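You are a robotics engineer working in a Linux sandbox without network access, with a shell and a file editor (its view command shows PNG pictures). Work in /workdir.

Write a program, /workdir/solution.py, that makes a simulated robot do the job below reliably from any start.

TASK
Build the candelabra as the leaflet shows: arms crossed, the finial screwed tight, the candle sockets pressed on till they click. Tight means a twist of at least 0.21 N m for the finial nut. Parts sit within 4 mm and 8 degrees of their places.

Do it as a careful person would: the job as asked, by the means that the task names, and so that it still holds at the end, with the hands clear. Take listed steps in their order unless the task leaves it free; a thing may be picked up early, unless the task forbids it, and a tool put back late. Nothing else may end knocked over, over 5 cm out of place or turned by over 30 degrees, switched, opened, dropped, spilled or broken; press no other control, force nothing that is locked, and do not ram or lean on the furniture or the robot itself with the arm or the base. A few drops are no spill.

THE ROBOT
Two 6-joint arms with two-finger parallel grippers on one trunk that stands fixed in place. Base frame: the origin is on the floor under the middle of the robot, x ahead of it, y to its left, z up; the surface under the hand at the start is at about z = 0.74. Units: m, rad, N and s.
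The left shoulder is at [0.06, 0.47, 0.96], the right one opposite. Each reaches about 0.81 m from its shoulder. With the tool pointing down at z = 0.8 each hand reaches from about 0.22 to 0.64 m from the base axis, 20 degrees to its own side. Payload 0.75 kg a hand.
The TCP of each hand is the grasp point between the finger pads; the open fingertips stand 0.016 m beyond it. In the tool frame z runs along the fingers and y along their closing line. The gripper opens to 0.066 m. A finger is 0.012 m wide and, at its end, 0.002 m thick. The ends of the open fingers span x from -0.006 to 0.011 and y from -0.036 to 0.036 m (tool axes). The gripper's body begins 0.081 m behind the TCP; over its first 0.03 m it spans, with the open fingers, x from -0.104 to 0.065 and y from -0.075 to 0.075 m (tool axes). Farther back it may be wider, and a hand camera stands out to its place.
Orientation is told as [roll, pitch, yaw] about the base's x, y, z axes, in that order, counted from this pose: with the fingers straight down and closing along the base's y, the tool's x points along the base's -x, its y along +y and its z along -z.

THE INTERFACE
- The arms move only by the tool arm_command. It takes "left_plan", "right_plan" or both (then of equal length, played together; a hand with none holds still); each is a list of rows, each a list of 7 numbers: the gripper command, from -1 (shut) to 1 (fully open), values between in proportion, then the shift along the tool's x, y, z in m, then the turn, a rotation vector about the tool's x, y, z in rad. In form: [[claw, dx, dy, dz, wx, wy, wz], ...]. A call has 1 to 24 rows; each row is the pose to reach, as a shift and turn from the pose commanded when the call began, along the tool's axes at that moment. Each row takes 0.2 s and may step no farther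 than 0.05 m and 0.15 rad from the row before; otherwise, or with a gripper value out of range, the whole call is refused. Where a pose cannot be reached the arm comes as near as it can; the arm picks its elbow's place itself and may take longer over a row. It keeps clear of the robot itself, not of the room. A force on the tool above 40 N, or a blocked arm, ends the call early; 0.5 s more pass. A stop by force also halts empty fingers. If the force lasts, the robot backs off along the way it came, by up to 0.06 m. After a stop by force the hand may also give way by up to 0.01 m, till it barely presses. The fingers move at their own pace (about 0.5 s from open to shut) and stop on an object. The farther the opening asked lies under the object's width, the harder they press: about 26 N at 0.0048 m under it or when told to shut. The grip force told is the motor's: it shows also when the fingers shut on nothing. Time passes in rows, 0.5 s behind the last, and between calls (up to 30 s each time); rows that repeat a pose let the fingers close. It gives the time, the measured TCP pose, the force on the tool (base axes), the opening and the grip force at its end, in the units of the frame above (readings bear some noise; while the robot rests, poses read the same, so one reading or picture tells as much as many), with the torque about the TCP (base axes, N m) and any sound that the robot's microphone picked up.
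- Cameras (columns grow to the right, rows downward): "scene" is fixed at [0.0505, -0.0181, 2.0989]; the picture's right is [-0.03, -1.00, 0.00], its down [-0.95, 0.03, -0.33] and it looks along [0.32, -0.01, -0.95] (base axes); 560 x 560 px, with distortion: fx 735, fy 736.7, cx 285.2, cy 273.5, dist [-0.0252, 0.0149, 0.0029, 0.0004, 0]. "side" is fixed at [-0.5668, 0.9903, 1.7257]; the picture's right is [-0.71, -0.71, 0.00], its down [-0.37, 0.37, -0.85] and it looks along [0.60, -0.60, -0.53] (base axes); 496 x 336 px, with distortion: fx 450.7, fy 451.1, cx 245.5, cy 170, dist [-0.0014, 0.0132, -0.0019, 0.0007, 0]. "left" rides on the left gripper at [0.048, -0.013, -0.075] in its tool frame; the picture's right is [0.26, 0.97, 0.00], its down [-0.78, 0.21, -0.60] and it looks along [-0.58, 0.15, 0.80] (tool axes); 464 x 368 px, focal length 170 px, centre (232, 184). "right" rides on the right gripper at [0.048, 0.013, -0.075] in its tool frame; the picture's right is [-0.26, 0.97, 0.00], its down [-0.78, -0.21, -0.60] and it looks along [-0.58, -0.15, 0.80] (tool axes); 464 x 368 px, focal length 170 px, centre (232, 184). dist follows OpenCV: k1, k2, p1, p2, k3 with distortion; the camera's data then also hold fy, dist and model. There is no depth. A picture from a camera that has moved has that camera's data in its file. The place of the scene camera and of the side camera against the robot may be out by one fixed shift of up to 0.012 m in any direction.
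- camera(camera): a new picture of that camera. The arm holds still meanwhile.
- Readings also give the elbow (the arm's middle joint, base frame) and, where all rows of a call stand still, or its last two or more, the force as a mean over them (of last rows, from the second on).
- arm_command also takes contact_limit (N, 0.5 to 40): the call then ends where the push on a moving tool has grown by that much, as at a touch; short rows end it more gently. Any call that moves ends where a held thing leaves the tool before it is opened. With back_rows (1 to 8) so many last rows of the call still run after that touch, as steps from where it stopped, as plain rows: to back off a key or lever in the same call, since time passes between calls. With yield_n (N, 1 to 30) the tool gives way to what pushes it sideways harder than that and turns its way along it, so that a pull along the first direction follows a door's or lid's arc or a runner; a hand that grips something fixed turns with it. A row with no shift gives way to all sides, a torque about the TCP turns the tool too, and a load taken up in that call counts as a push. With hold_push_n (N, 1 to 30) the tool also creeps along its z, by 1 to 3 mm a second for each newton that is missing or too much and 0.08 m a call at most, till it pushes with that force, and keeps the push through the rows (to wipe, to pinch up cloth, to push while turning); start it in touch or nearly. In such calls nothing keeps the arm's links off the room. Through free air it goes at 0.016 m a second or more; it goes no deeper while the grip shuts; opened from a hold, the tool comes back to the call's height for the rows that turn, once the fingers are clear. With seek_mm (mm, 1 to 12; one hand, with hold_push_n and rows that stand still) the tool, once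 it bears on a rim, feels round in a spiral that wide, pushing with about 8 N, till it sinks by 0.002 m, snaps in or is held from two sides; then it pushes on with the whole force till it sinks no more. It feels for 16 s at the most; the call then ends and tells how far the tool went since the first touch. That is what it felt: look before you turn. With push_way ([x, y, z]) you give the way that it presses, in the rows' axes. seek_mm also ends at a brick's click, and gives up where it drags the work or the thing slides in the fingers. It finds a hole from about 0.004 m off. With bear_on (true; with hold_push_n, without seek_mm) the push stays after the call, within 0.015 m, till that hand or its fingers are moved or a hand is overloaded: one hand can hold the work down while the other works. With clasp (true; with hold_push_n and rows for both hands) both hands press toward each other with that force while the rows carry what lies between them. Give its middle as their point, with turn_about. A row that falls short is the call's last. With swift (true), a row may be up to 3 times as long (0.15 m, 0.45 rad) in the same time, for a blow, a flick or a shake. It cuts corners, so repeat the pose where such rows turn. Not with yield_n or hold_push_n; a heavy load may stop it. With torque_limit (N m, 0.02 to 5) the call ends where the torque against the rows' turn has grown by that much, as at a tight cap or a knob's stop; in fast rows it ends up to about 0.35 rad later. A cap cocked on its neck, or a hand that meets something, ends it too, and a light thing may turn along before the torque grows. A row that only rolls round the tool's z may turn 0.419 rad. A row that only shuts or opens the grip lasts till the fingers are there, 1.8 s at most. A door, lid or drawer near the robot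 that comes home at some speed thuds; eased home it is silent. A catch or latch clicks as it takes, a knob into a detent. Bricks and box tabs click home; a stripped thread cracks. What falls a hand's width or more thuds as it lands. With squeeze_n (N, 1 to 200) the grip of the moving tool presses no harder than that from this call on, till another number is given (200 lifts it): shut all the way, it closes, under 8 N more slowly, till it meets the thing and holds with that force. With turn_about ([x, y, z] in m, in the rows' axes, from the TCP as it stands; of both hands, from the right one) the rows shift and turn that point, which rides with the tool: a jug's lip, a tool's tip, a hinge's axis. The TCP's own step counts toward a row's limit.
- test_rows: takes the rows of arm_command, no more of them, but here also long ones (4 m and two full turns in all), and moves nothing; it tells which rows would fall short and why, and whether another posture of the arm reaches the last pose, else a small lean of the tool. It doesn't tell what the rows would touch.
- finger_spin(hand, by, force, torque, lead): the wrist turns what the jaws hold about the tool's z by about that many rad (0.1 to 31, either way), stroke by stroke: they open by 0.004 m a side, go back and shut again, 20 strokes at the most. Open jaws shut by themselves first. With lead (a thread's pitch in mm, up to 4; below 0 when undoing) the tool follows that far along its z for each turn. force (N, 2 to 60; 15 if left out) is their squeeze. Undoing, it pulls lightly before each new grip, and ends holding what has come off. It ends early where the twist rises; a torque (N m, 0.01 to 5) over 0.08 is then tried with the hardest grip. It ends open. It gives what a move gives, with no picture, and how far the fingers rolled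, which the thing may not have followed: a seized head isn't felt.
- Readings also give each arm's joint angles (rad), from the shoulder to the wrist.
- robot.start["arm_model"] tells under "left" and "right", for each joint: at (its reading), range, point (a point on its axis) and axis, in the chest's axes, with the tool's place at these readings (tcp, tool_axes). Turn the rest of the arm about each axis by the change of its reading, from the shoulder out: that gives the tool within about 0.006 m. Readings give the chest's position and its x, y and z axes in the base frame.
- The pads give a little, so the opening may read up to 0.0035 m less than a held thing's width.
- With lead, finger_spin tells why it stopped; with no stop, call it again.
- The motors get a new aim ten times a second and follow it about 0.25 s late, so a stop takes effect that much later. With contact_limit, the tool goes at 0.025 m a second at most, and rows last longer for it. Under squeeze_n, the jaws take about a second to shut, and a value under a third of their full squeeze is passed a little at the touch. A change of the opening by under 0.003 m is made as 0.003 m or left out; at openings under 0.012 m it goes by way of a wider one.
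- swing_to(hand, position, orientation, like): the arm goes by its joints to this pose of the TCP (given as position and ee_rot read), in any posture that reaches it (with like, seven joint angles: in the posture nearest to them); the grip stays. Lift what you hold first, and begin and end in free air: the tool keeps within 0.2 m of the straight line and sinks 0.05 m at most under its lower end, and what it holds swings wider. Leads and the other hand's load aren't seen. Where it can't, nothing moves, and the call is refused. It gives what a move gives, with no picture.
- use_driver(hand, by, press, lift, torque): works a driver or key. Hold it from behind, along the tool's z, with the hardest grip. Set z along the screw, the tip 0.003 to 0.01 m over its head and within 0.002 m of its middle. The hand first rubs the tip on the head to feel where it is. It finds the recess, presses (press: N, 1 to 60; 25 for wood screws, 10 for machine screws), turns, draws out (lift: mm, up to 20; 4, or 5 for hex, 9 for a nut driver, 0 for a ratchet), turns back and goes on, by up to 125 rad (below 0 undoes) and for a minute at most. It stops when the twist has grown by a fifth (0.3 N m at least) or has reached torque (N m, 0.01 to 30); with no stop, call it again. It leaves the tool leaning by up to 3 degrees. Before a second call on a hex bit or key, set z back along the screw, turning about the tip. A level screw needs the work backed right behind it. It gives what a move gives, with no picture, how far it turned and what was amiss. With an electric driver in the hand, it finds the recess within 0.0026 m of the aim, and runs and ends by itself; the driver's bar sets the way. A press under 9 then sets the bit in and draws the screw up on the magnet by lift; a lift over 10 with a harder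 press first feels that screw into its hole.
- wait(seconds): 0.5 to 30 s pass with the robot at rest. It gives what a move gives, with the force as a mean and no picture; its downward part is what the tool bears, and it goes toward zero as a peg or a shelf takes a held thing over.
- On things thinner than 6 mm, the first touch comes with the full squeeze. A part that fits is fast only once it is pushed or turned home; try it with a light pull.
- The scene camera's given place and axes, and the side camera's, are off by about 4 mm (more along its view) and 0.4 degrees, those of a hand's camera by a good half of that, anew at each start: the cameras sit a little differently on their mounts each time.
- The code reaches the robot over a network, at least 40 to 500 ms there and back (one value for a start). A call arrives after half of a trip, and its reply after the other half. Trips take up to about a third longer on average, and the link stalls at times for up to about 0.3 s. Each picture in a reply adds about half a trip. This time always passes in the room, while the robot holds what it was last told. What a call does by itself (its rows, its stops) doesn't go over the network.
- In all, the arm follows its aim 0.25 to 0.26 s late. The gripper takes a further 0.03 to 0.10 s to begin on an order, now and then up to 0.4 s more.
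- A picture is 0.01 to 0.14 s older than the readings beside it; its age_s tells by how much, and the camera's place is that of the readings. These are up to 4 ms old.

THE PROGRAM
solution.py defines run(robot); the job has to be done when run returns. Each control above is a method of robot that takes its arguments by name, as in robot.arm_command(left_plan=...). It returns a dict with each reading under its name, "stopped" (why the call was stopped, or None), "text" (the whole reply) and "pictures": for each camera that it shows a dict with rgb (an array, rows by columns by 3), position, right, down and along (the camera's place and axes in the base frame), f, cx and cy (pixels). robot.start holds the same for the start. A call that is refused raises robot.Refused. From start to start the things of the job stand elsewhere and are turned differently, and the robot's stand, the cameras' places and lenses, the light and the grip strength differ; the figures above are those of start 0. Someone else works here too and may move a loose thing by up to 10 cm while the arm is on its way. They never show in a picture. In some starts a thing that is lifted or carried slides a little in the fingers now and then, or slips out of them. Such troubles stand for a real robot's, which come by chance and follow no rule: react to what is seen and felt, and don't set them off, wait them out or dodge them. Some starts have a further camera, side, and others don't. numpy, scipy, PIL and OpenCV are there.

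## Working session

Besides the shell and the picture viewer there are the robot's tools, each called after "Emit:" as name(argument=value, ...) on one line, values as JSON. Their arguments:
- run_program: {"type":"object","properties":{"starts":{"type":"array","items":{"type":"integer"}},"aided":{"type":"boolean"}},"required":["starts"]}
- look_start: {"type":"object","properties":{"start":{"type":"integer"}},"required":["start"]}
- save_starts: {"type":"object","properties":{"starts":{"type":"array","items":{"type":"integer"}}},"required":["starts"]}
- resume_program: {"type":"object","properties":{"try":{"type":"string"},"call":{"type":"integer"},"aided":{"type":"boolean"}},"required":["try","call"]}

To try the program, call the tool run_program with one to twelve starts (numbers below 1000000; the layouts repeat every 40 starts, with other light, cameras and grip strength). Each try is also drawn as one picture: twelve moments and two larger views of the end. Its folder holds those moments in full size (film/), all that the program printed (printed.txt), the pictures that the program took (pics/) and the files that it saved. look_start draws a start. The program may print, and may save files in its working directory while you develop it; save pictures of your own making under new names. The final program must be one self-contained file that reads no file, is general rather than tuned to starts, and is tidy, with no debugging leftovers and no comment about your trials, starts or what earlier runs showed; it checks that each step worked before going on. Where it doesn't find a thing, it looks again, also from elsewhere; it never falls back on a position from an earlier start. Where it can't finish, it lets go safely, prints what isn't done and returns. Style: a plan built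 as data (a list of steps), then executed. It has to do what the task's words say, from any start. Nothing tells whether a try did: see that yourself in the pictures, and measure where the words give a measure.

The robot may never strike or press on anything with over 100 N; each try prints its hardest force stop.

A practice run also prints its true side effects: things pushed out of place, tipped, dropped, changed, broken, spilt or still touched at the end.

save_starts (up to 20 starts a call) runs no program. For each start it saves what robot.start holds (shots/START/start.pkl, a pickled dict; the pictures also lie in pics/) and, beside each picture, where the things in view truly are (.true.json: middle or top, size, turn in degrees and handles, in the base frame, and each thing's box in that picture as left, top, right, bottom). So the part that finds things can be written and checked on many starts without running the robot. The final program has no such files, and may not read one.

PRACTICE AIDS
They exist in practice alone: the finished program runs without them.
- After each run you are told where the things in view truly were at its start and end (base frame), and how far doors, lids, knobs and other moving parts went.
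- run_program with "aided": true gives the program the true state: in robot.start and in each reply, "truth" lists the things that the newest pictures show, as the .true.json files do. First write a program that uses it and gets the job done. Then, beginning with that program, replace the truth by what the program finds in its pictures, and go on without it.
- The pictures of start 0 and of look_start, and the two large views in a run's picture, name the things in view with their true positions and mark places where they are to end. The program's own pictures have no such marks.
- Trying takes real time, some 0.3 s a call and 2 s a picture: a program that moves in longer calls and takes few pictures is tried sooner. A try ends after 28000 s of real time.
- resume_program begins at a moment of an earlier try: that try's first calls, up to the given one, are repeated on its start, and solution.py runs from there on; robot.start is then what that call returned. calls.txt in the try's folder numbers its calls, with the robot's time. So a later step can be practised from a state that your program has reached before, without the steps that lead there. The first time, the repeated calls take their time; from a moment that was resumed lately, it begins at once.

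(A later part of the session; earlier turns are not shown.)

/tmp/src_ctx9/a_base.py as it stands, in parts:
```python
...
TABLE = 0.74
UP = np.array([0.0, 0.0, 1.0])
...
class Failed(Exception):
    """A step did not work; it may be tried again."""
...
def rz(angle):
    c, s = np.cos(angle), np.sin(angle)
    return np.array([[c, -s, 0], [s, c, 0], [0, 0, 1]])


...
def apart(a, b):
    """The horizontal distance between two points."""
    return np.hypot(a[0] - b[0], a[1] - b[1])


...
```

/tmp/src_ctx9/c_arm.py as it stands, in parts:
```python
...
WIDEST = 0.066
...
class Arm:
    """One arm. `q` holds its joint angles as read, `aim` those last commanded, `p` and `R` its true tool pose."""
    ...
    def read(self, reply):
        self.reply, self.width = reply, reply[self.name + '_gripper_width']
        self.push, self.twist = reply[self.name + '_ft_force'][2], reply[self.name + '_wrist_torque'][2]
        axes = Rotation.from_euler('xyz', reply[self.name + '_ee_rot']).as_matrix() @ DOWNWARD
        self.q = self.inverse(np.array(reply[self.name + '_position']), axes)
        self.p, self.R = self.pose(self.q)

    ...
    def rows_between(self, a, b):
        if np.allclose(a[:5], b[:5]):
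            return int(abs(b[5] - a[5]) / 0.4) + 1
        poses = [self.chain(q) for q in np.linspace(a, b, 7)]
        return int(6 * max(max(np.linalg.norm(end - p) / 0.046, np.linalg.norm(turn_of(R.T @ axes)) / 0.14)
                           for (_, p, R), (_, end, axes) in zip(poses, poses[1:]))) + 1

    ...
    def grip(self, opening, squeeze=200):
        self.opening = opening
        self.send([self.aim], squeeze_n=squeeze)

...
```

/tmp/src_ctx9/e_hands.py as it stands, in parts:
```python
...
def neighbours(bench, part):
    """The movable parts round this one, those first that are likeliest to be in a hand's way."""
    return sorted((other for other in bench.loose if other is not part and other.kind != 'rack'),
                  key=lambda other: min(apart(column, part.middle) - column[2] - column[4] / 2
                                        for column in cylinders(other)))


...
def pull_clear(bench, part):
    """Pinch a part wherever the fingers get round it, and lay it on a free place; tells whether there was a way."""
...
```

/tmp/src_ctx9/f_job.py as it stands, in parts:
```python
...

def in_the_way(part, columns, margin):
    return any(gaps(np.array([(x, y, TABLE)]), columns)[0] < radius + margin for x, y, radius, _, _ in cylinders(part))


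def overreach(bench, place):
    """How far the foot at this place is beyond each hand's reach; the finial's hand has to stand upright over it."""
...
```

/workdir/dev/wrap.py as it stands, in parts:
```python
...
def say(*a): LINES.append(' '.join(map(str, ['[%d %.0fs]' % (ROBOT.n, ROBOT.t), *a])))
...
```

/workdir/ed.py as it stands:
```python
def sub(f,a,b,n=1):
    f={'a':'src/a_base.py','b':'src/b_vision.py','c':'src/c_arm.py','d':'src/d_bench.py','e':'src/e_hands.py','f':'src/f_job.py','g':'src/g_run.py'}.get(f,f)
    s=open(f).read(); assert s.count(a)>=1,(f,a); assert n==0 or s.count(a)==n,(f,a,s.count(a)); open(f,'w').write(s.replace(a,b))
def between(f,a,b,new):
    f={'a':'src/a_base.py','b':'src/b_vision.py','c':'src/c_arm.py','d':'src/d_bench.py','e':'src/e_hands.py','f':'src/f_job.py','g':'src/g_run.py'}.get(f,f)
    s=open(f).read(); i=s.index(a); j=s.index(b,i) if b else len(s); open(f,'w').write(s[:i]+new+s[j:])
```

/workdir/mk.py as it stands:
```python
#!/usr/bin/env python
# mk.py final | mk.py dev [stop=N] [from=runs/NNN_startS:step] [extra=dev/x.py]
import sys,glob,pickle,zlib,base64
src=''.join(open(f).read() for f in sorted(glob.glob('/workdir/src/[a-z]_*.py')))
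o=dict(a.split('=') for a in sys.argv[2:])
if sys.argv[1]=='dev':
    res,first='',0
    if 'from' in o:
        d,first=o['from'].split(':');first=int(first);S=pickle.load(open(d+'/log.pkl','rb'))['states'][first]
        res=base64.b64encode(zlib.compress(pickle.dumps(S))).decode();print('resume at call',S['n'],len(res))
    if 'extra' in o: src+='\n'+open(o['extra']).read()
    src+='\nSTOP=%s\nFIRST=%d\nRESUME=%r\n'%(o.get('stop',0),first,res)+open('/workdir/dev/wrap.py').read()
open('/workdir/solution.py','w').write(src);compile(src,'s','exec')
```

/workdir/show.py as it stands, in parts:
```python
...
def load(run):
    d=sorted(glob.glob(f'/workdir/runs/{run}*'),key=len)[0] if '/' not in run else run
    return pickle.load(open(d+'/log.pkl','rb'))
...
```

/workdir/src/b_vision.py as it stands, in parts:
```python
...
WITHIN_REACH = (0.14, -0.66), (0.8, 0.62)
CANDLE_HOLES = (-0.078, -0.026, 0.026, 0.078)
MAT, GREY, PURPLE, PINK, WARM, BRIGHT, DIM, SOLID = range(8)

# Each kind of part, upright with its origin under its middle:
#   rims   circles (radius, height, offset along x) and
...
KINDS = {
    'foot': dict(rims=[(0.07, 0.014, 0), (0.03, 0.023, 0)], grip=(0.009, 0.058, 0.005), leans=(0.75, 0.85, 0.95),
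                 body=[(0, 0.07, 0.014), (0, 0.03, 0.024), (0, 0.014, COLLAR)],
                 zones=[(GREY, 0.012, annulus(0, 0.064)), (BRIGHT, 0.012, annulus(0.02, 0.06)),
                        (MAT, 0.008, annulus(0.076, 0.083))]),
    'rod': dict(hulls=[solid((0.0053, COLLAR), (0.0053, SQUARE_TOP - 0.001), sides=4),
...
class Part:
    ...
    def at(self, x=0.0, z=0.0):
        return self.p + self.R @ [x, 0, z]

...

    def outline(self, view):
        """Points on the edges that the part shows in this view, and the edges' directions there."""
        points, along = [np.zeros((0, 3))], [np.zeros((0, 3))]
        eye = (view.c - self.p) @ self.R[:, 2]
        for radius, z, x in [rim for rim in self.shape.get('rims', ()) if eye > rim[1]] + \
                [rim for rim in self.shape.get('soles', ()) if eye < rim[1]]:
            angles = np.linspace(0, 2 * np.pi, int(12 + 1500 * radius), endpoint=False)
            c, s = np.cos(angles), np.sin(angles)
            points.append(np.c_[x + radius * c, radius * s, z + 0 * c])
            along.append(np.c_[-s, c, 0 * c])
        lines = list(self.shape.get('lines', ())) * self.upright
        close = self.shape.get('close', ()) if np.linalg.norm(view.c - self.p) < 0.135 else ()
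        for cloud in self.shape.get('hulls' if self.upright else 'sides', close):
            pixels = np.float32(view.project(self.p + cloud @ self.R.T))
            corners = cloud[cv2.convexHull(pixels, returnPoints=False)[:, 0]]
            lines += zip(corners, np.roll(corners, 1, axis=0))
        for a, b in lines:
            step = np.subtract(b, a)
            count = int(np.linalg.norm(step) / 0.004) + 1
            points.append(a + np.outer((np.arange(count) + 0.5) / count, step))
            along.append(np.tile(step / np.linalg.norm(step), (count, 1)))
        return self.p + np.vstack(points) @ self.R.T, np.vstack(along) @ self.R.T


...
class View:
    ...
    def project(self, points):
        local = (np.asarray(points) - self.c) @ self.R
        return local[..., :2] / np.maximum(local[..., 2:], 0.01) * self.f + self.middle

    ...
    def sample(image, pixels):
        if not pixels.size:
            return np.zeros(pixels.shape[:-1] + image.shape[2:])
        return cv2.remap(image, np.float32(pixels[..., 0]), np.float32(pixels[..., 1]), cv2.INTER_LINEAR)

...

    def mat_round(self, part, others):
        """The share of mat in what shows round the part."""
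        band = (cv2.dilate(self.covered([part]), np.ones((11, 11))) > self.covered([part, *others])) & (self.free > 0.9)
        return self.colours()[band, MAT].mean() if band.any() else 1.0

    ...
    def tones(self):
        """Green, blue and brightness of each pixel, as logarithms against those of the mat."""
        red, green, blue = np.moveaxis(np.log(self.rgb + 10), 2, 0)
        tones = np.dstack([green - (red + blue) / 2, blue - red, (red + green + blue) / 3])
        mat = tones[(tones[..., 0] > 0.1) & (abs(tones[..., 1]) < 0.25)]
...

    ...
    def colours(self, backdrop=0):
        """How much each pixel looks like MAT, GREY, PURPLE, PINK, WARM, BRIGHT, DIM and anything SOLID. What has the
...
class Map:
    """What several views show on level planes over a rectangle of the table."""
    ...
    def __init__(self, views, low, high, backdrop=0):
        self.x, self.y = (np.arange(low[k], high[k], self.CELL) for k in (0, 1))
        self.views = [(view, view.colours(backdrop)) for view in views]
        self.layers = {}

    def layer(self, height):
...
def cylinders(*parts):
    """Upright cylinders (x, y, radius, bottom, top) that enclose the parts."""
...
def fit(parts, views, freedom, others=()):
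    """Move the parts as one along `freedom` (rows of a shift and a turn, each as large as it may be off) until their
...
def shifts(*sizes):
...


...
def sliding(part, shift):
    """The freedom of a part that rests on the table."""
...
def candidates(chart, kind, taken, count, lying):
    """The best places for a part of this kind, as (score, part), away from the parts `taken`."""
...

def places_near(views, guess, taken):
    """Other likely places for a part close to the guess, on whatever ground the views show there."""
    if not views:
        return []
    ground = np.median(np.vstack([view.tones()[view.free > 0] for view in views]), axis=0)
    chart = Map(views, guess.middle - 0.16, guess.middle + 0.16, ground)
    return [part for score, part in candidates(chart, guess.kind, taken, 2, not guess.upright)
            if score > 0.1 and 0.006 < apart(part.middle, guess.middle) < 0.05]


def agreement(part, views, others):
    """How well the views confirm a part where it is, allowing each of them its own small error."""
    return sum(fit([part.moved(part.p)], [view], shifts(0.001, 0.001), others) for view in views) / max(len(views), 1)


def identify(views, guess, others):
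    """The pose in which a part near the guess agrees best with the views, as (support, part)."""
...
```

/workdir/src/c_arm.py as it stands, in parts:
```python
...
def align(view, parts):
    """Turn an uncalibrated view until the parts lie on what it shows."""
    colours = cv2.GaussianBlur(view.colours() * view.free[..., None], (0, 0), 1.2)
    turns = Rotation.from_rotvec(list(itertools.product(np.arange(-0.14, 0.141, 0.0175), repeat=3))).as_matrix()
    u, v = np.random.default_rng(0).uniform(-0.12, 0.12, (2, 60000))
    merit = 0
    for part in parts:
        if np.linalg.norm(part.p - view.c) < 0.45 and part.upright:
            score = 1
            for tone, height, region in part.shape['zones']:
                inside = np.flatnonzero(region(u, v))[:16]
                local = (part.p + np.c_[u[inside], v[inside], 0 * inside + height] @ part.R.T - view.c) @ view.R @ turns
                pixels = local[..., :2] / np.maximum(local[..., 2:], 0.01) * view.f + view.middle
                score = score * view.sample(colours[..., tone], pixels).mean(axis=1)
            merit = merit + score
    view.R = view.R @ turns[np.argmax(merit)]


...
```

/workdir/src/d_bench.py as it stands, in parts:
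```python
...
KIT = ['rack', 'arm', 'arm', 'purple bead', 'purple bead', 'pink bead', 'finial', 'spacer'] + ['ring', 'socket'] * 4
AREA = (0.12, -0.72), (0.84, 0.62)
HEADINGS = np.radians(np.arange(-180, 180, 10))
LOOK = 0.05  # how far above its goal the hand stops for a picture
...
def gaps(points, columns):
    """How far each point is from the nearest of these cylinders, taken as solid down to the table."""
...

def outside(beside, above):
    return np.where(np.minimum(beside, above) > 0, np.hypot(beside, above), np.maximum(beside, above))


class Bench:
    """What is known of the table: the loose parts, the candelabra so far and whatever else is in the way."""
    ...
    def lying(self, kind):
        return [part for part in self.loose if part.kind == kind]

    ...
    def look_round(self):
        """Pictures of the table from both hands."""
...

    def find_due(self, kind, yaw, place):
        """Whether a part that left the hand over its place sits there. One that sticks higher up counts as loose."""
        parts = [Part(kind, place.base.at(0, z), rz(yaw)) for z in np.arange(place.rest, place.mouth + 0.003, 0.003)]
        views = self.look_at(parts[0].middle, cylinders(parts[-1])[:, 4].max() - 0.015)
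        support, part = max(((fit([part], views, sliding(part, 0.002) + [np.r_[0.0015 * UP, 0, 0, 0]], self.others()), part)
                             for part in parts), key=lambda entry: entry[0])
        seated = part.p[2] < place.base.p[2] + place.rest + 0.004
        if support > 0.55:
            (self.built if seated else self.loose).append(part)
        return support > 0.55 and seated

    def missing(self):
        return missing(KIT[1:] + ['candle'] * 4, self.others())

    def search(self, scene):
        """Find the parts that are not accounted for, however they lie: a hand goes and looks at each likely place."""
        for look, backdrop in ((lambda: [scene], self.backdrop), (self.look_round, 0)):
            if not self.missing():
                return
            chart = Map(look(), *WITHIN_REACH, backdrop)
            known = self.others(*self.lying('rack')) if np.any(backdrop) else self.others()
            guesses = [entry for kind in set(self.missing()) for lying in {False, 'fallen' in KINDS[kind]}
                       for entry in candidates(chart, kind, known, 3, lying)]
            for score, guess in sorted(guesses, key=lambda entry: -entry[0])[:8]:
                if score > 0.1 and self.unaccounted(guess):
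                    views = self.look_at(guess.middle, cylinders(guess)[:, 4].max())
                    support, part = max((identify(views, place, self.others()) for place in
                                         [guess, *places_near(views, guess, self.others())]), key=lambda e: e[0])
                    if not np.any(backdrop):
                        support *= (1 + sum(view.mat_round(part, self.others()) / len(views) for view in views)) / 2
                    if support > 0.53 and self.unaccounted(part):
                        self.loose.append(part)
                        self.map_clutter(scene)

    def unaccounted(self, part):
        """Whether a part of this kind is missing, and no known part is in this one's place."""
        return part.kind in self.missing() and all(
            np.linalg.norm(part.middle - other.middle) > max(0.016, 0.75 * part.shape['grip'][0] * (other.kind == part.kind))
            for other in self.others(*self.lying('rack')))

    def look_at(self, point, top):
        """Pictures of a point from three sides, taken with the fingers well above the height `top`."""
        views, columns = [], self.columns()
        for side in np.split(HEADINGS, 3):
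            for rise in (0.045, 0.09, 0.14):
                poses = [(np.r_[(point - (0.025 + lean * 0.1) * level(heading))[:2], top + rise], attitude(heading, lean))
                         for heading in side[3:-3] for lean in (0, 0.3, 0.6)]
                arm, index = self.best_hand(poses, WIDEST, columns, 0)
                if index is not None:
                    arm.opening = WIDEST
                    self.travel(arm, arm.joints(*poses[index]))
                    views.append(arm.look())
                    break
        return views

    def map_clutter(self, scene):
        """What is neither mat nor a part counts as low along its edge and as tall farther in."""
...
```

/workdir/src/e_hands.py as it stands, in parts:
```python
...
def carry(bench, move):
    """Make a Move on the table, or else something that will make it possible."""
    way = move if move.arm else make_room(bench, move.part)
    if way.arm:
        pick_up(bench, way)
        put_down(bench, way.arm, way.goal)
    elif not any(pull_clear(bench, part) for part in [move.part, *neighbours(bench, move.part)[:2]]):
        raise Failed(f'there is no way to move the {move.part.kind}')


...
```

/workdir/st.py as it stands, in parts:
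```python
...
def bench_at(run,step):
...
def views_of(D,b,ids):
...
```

```bash
cd /workdir && python - <<'E'
from ed import *
sub('b',"""    def outline(self, view):""","""    def zone(self, index, count):
        \"\"\"The tone of one of the part's zones, and so many points in it.\"\"\"
        tone, height, region = self.shape['zones'][index]
        points = np.c_[SCATTER[region(*SCATTER.T)][:count], np.full(count, height)]
        return tone, self.p + points @ self.R.T

    def outline(self, view):""")
sub('b',"""MAT, GREY, PURPLE, PINK, WARM, BRIGHT, DIM, SOLID = range(8)
""","""MAT, GREY, PURPLE, PINK, WARM, BRIGHT, DIM, SOLID = range(8)
SCATTER = np.random.default_rng(0).uniform(-0.12, 0.12, (2, 60000)).T
""")
sub('c',"""    u, v = np.random.default_rng(0).uniform(-0.12, 0.12, (2, 60000))
""","")
sub('c',"""            for tone, height, region in part.shape['zones']:
                inside = np.flatnonzero(region(u, v))[:16]
                local = (part.p + np.c_[u[inside], v[inside], 0 * inside + height] @ part.R.T - view.c) @ view.R @ turns
""","""            for tone, points in part.zones(16):
                local = (points - view.c) @ view.R @ turns
""")
between('b',"    def zone(self, index, count):","    def outline(self, view):","""    def zones(self, count):
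        \"\"\"For each of the part's zones: its tone, and up to so many points in it.\"\"\"
        for tone, height, region in self.shape['zones']:
            yield tone, self.at(0, height) + SCATTER[region(*SCATTER.T)][:count] @ self.R.T[:2]

""")
sub('b',"""    def mat_round(self, part, others):
        \"\"\"The share of mat in what shows round the part.\"\"\"
""","""    def tint(self, part):
        \"\"\"The share of the part's own tone in what shows in its place.\"\"\"
        tone, points = next(part.zones(60))
        free, share = (self.sample(image, self.project(points)[None]) for image in (self.free, self.colours()[..., tone]))
        return ((free * share).sum() + 1) / (free.sum() + 1)

    def mat_round(self, part, others, backdrop):
        \"\"\"The share of mat in what shows round the part.\"\"\"
""")
sub('b',"return self.colours()[band, MAT].mean()","return self.colours(backdrop)[band, MAT].mean()")
sub('b',"""        self.layers = {}
""","""        self.backdrop, self.layers = backdrop, {}
""")
between('b',"def places_near(views, guess, taken):","def agreement(part, views, others):",'''def map_round(views, point):
    """A map round a point, in which whatever ground the views show there counts as mat."""
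    ground = np.median(np.vstack([view.tones()[view.free > 0] for view in views]), axis=0) if views else 0
    return Map(views, point - 0.16, point + 0.16, ground)


''')
between('d',"    def find_due(self, kind, yaw, place):","    def look_at(self, point, top):",'''    def find_due(self, kind, yaw, place):
        """Whether a part that left the hand over its place sits there. One that sticks higher up counts as loose."""
        parts = [Part(kind, place.base.at(0, z), rz(yaw)) for z in np.arange(place.rest, place.mouth + 0.003, 0.003)]
        views, others = self.look_at(parts[0].middle, cylinders(parts[-1])[:, 4].max() - 0.015), self.others()
        for part in parts:
            fit([part], views, sliding(part, 0.002) + [np.r_[0.0015 * UP, 0, 0, 0]], others)
        part = max(parts, key=lambda part: agreement(part, views, others))
        if not views or agreement(part, views, others) * np.mean([view.tint(part) for view in views]) < 0.55:
            return False
        seated = part.p[2] < place.base.p[2] + place.rest + 0.005
        (self.built if seated else self.loose).append(part)
        return seated

    def missing(self):
        return missing(KIT[1:] + ['candle'] * 4, self.others())

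    def charts(self, scene):
        """Maps of the table as seen from above, then from the hands, then of its outskirts."""
        yield Map([scene], *WITHIN_REACH, self.backdrop)
        yield Map(self.look_round(), *WITHIN_REACH)
        for point in OUTSKIRTS:
            yield map_round(self.look_at(point, TABLE + 0.2), point)

    def search(self, scene):
        """Find the parts that are not accounted for, however they lie: a hand goes and looks at each likely place."""
        charts = self.charts(scene)
        while self.missing() and (chart := next(charts, None)):
            known = self.others(*self.lying('rack')) if np.ndim(chart.backdrop) > 1 else self.others()
            guesses = [entry for kind in set(self.missing()) for lying in {False, 'fallen' in KINDS[kind]}
                       for entry in candidates(chart, kind, known, 3, lying) if chart.views]
            for score, guess in sorted(guesses, key=lambda entry: -entry[0])[:8]:
                if score > 0.1 and self.unaccounted(guess):
                    support, part = self.examine(guess, chart.backdrop)
                    if support > 0.53 and self.unaccounted(part):
                        self.loose.append(part)
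                        self.map_clutter(scene)

    def examine(self, guess, backdrop):
        """Look closely at a likely place for a part; gives what is there as (support, part). Unless the backdrop
        tells what stood there before, the part has to lie free."""
        views, others = self.look_at(guess.middle, cylinders(guess)[:, 4].max()), self.others()
        if not views:
            return 0, guess
        places = [part for score, part in candidates(map_round(views, guess.middle), guess.kind, others, 2, not guess.upright)
                  if score > 0.1 and 0.006 < apart(part.middle, guess.middle) < 0.05]
        support, part = max((identify(views, place, others) for place in (guess, *places)), key=lambda entry: entry[0])
        if np.ndim(backdrop) < 2:
            support *= (1 + np.mean([view.mat_round(part, others, backdrop) for view in views])) / 2
        return support - 0.15 * (len(views) == 1), part

    def unaccounted(self, part):
        """Whether a part of this kind is missing, and no known part is in this one's place."""
        own = max(0.016, 0.75 * part.shape['grip'][0])
        return part.kind in self.missing() and all(
            np.linalg.norm(part.middle - other.middle) > (own if other.kind == part.kind else 0.016)
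            for other in self.others(*self.lying('rack')))

''')
sub('d',"""HEADINGS = np""","""OUTSKIRTS = np.array([(x, y, TABLE) for y in (0.68, -0.68) for x in (0.32, 0.56)])
HEADINGS = np""")
sub('e',"""    elif not any(pull_clear(bench, part) for part in [move.part, *neighbours(bench, move.part)[:2]]):
        raise Failed(f'there is no way to move the {move.part.kind}')
""","""        return
    close = [other for other in neighbours(bench, move.part)[:2] if in_the_way(other, cylinders(move.part), 0.04)]
    if not any(pull_clear(bench, part) for part in (move.part, *close)):
        bench.loose.remove(move.part)
        raise Failed(f'there is no way to move the {move.part.kind}')
""")
sub('f','''def in_the_way(part, columns, margin):
    return any(gaps(np.array([(x, y, TABLE)]), columns)[0] < radius + margin for x, y, radius, _, _ in cylinders(part))


''','')
sub('d','''def outside(beside, above):''','''def in_the_way(part, columns, margin):
    return any(gaps(np.array([(x, y, TABLE)]), columns)[0] < radius + margin for x, y, radius, _, _ in cylinders(part))


def outside(beside, above):''')
E
./mk.py dev; cat > t23.py <<'E'
exec(open('/workdir/st.py').read())
import collections,glob
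R=collections.defaultdict(list)
for run in [r[5:] for r in sorted(glob.glob('runs/057_*')+glob.glob('runs/062_*'))]+['061_start17']:
    D=load(run); b=bench_at(run,3)
    for f in D['fits']:
        if f['by']=='check':
            v,=views_of(D,b,[f['view']]); p=Part(*f['after'][0]); R[p.kind].append((v.tint(p),f['support']))
for k in sorted(R): a=np.array(R[k]); print(k,len(a),np.sort(a[:,0])[[0,1,2,len(a)//2]].round(2),np.sort(a[:,1])[[0,1,2,3,len(a)//2]].round(2))
E
python t23.py
```

```text
arm 128 [0.47 0.5  0.6  0.98] [0.4  0.41 0.43 0.45 0.78]
candle 60 [1. 1. 1. 1.] [0.65 0.78 0.81 0.82 0.88]
finial 16 [0.89 0.89 0.91 0.96] [0.79 0.91 0.91 0.94 0.97]
pink bead 16 [0.67 0.83 0.83 0.88] [0.73 0.79 0.8  0.84 0.91]
purple bead 32 [0.73 0.78 0.78 0.87] [0.77 0.77 0.78 0.83 0.95]
ring 60 [1. 1. 1. 1.] [0.77 0.82 0.84 0.84 0.95]
socket 120 [0.99 0.99 1.   1.  ] [0.62 0.66 0.67 0.7  0.88]
spacer 15 [0.98 1.   1.   1.  ] [0.57 0.73 0.77 0.82 0.86]
```

```bash
cd /workdir && python - <<'E'
from ed import *
sub('e',"""        bench.loose.remove(move.part)
        raise Failed(f'there is no way to move""","""        raise Failed(f'there is no way to move""")
sub('f',"""    if fit([seen], [view], shifts(0.001, 0.001, 0.001), bench.others(part)) < 0.4 or \\
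            np.linalg.norm(seen.p - part.p) > 0.0035:
""","""    support = fit([seen], [view], shifts(0.001, 0.001, 0.001), bench.others(part))
    if support < 0.4 or view.tint(seen) < 0.3 or np.linalg.norm(seen.p - part.p) > 0.0035:
""")
E
cat t17.py; python t17.py 2>&1 | tail -45
```

```text
import glob,re,pickle,numpy as np
n=0
for d in sorted(x for x in glob.glob('runs/04[4-9]*')+glob.glob('runs/05[0-7]*') if '055' not in x):
    L=open(d+'/printed_full.txt').read().split('\n');pick='';n+=1;D=None;k=0
    for l in L:
        if ' pick ' in l: pick=l;k+=1
        if '!' in l and 'left the tool' in l:
            D=D or pickle.load(open(d+'/log.pkl','rb'));c=int(re.match(r'\[(\d+)',l)[1])
            by=[x for x in D['calls'] if x['n']==c][0]
            print(d[5:],'pick#',k,pick.split('pick ')[1][:14],'call',c,'since pick',c-int(re.match(r'\[(\d+)',pick)[1]),'thud' in l,re.search(r'row \d+',l)[0],by['by'],l.split()[1])
print(n)
044_start1 pick# 7 arm [0.6246 0. call 224 since pick 11 False row 3 follow 407s]
044_start2 pick# 11 finial [0.393  call 294 since pick 11 True row 7 follow 489s]
045_start3 pick# 12 arm [0.4903 0. call 436 since pick 14 False row 5 follow 672s]
046_start2 pick# 9 finial [0.4097 call 245 since pick 12 True row 10 follow 387s]
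046_start8 pick# 10 finial [0.5144 call 286 since pick 7 False row 5 follow 424s]
054_start10 pick# 10 arm [0.336 0.1 call 276 since pick 11 False row 4 follow 434s]
056_start29 pick# 18 socket [ 0.443 call 727 since pick 13 True row 7 follow 1311s]
056_start30 pick# 9 finial [0.4435 call 256 since pick 12 False row 9 follow 398s]
056_start6 pick# 7 purple bead [0 call 206 since pick 8 True row 10 follow 325s]
056_start6 pick# 13 finial [0.3626 call 350 since pick 7 False row 5 follow 553s]
057_start36 pick# 8 purple bead [0 call 232 since pick 9 True row 9 follow 369s]
057_start36 pick# 20 socket [ 0.333 call 691 since pick 12 True row 5 follow 1148s]
057_start37 pick# 6 arm [0.3959 0. call 185 since pick 8 False row 5 follow 305s]
057_start37 pick# 10 arm [0.3957 0. call 280 since pick 11 False row 5 follow 462s]
057_start37 pick# 11 arm [0.4484 0. call 311 since pick 10 False row 18 follow 535s]
057_start37 pick# 22 socket [ 0.316 call 727 since pick 12 True row 6 follow 1180s]
62
```

```bash
cd /workdir && cat > dev/drop2.py <<'E'
RNG = np.random.default_rng()
_travel = Bench.travel
def travel(self, arm, goal, margin=0.02):
    arm.dropping = bool(arm.held and self.due and not arm.balks and RNG.random() < {'ring': .15, 'socket': .3, 'candle': .3}.get(arm.held.kind, .6))
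    try: _travel(self, arm, goal, margin)
    finally: arm.dropping = False
Bench.travel = travel
_send0 = Arm.send
def send0(self, aims, **kw):
    if not getattr(self, 'dropping', False): return _send0(self, aims, **kw)
    self.dropping = False; steps = []
    for a, b in zip([self.aim, *aims], aims):
        count = self.rows_between(a, b); steps += [a + (b - a) * (k + 1) / count for k in range(count)]
    k = min(RNG.integers(2, 11), len(steps) - 1)
    _send0(self, steps[:k]); say('  DROP', self.held.kind, self.p, k, len(steps))
    self.opening = min(self.width + .012, WIDEST)
    _send0(self, steps[k:k + 1]); self.grip(0); raise Failed('dropped')
Arm.send = send0
E
./mk.py dev extra=dev/drop2.py
```

```text
(no output)
```

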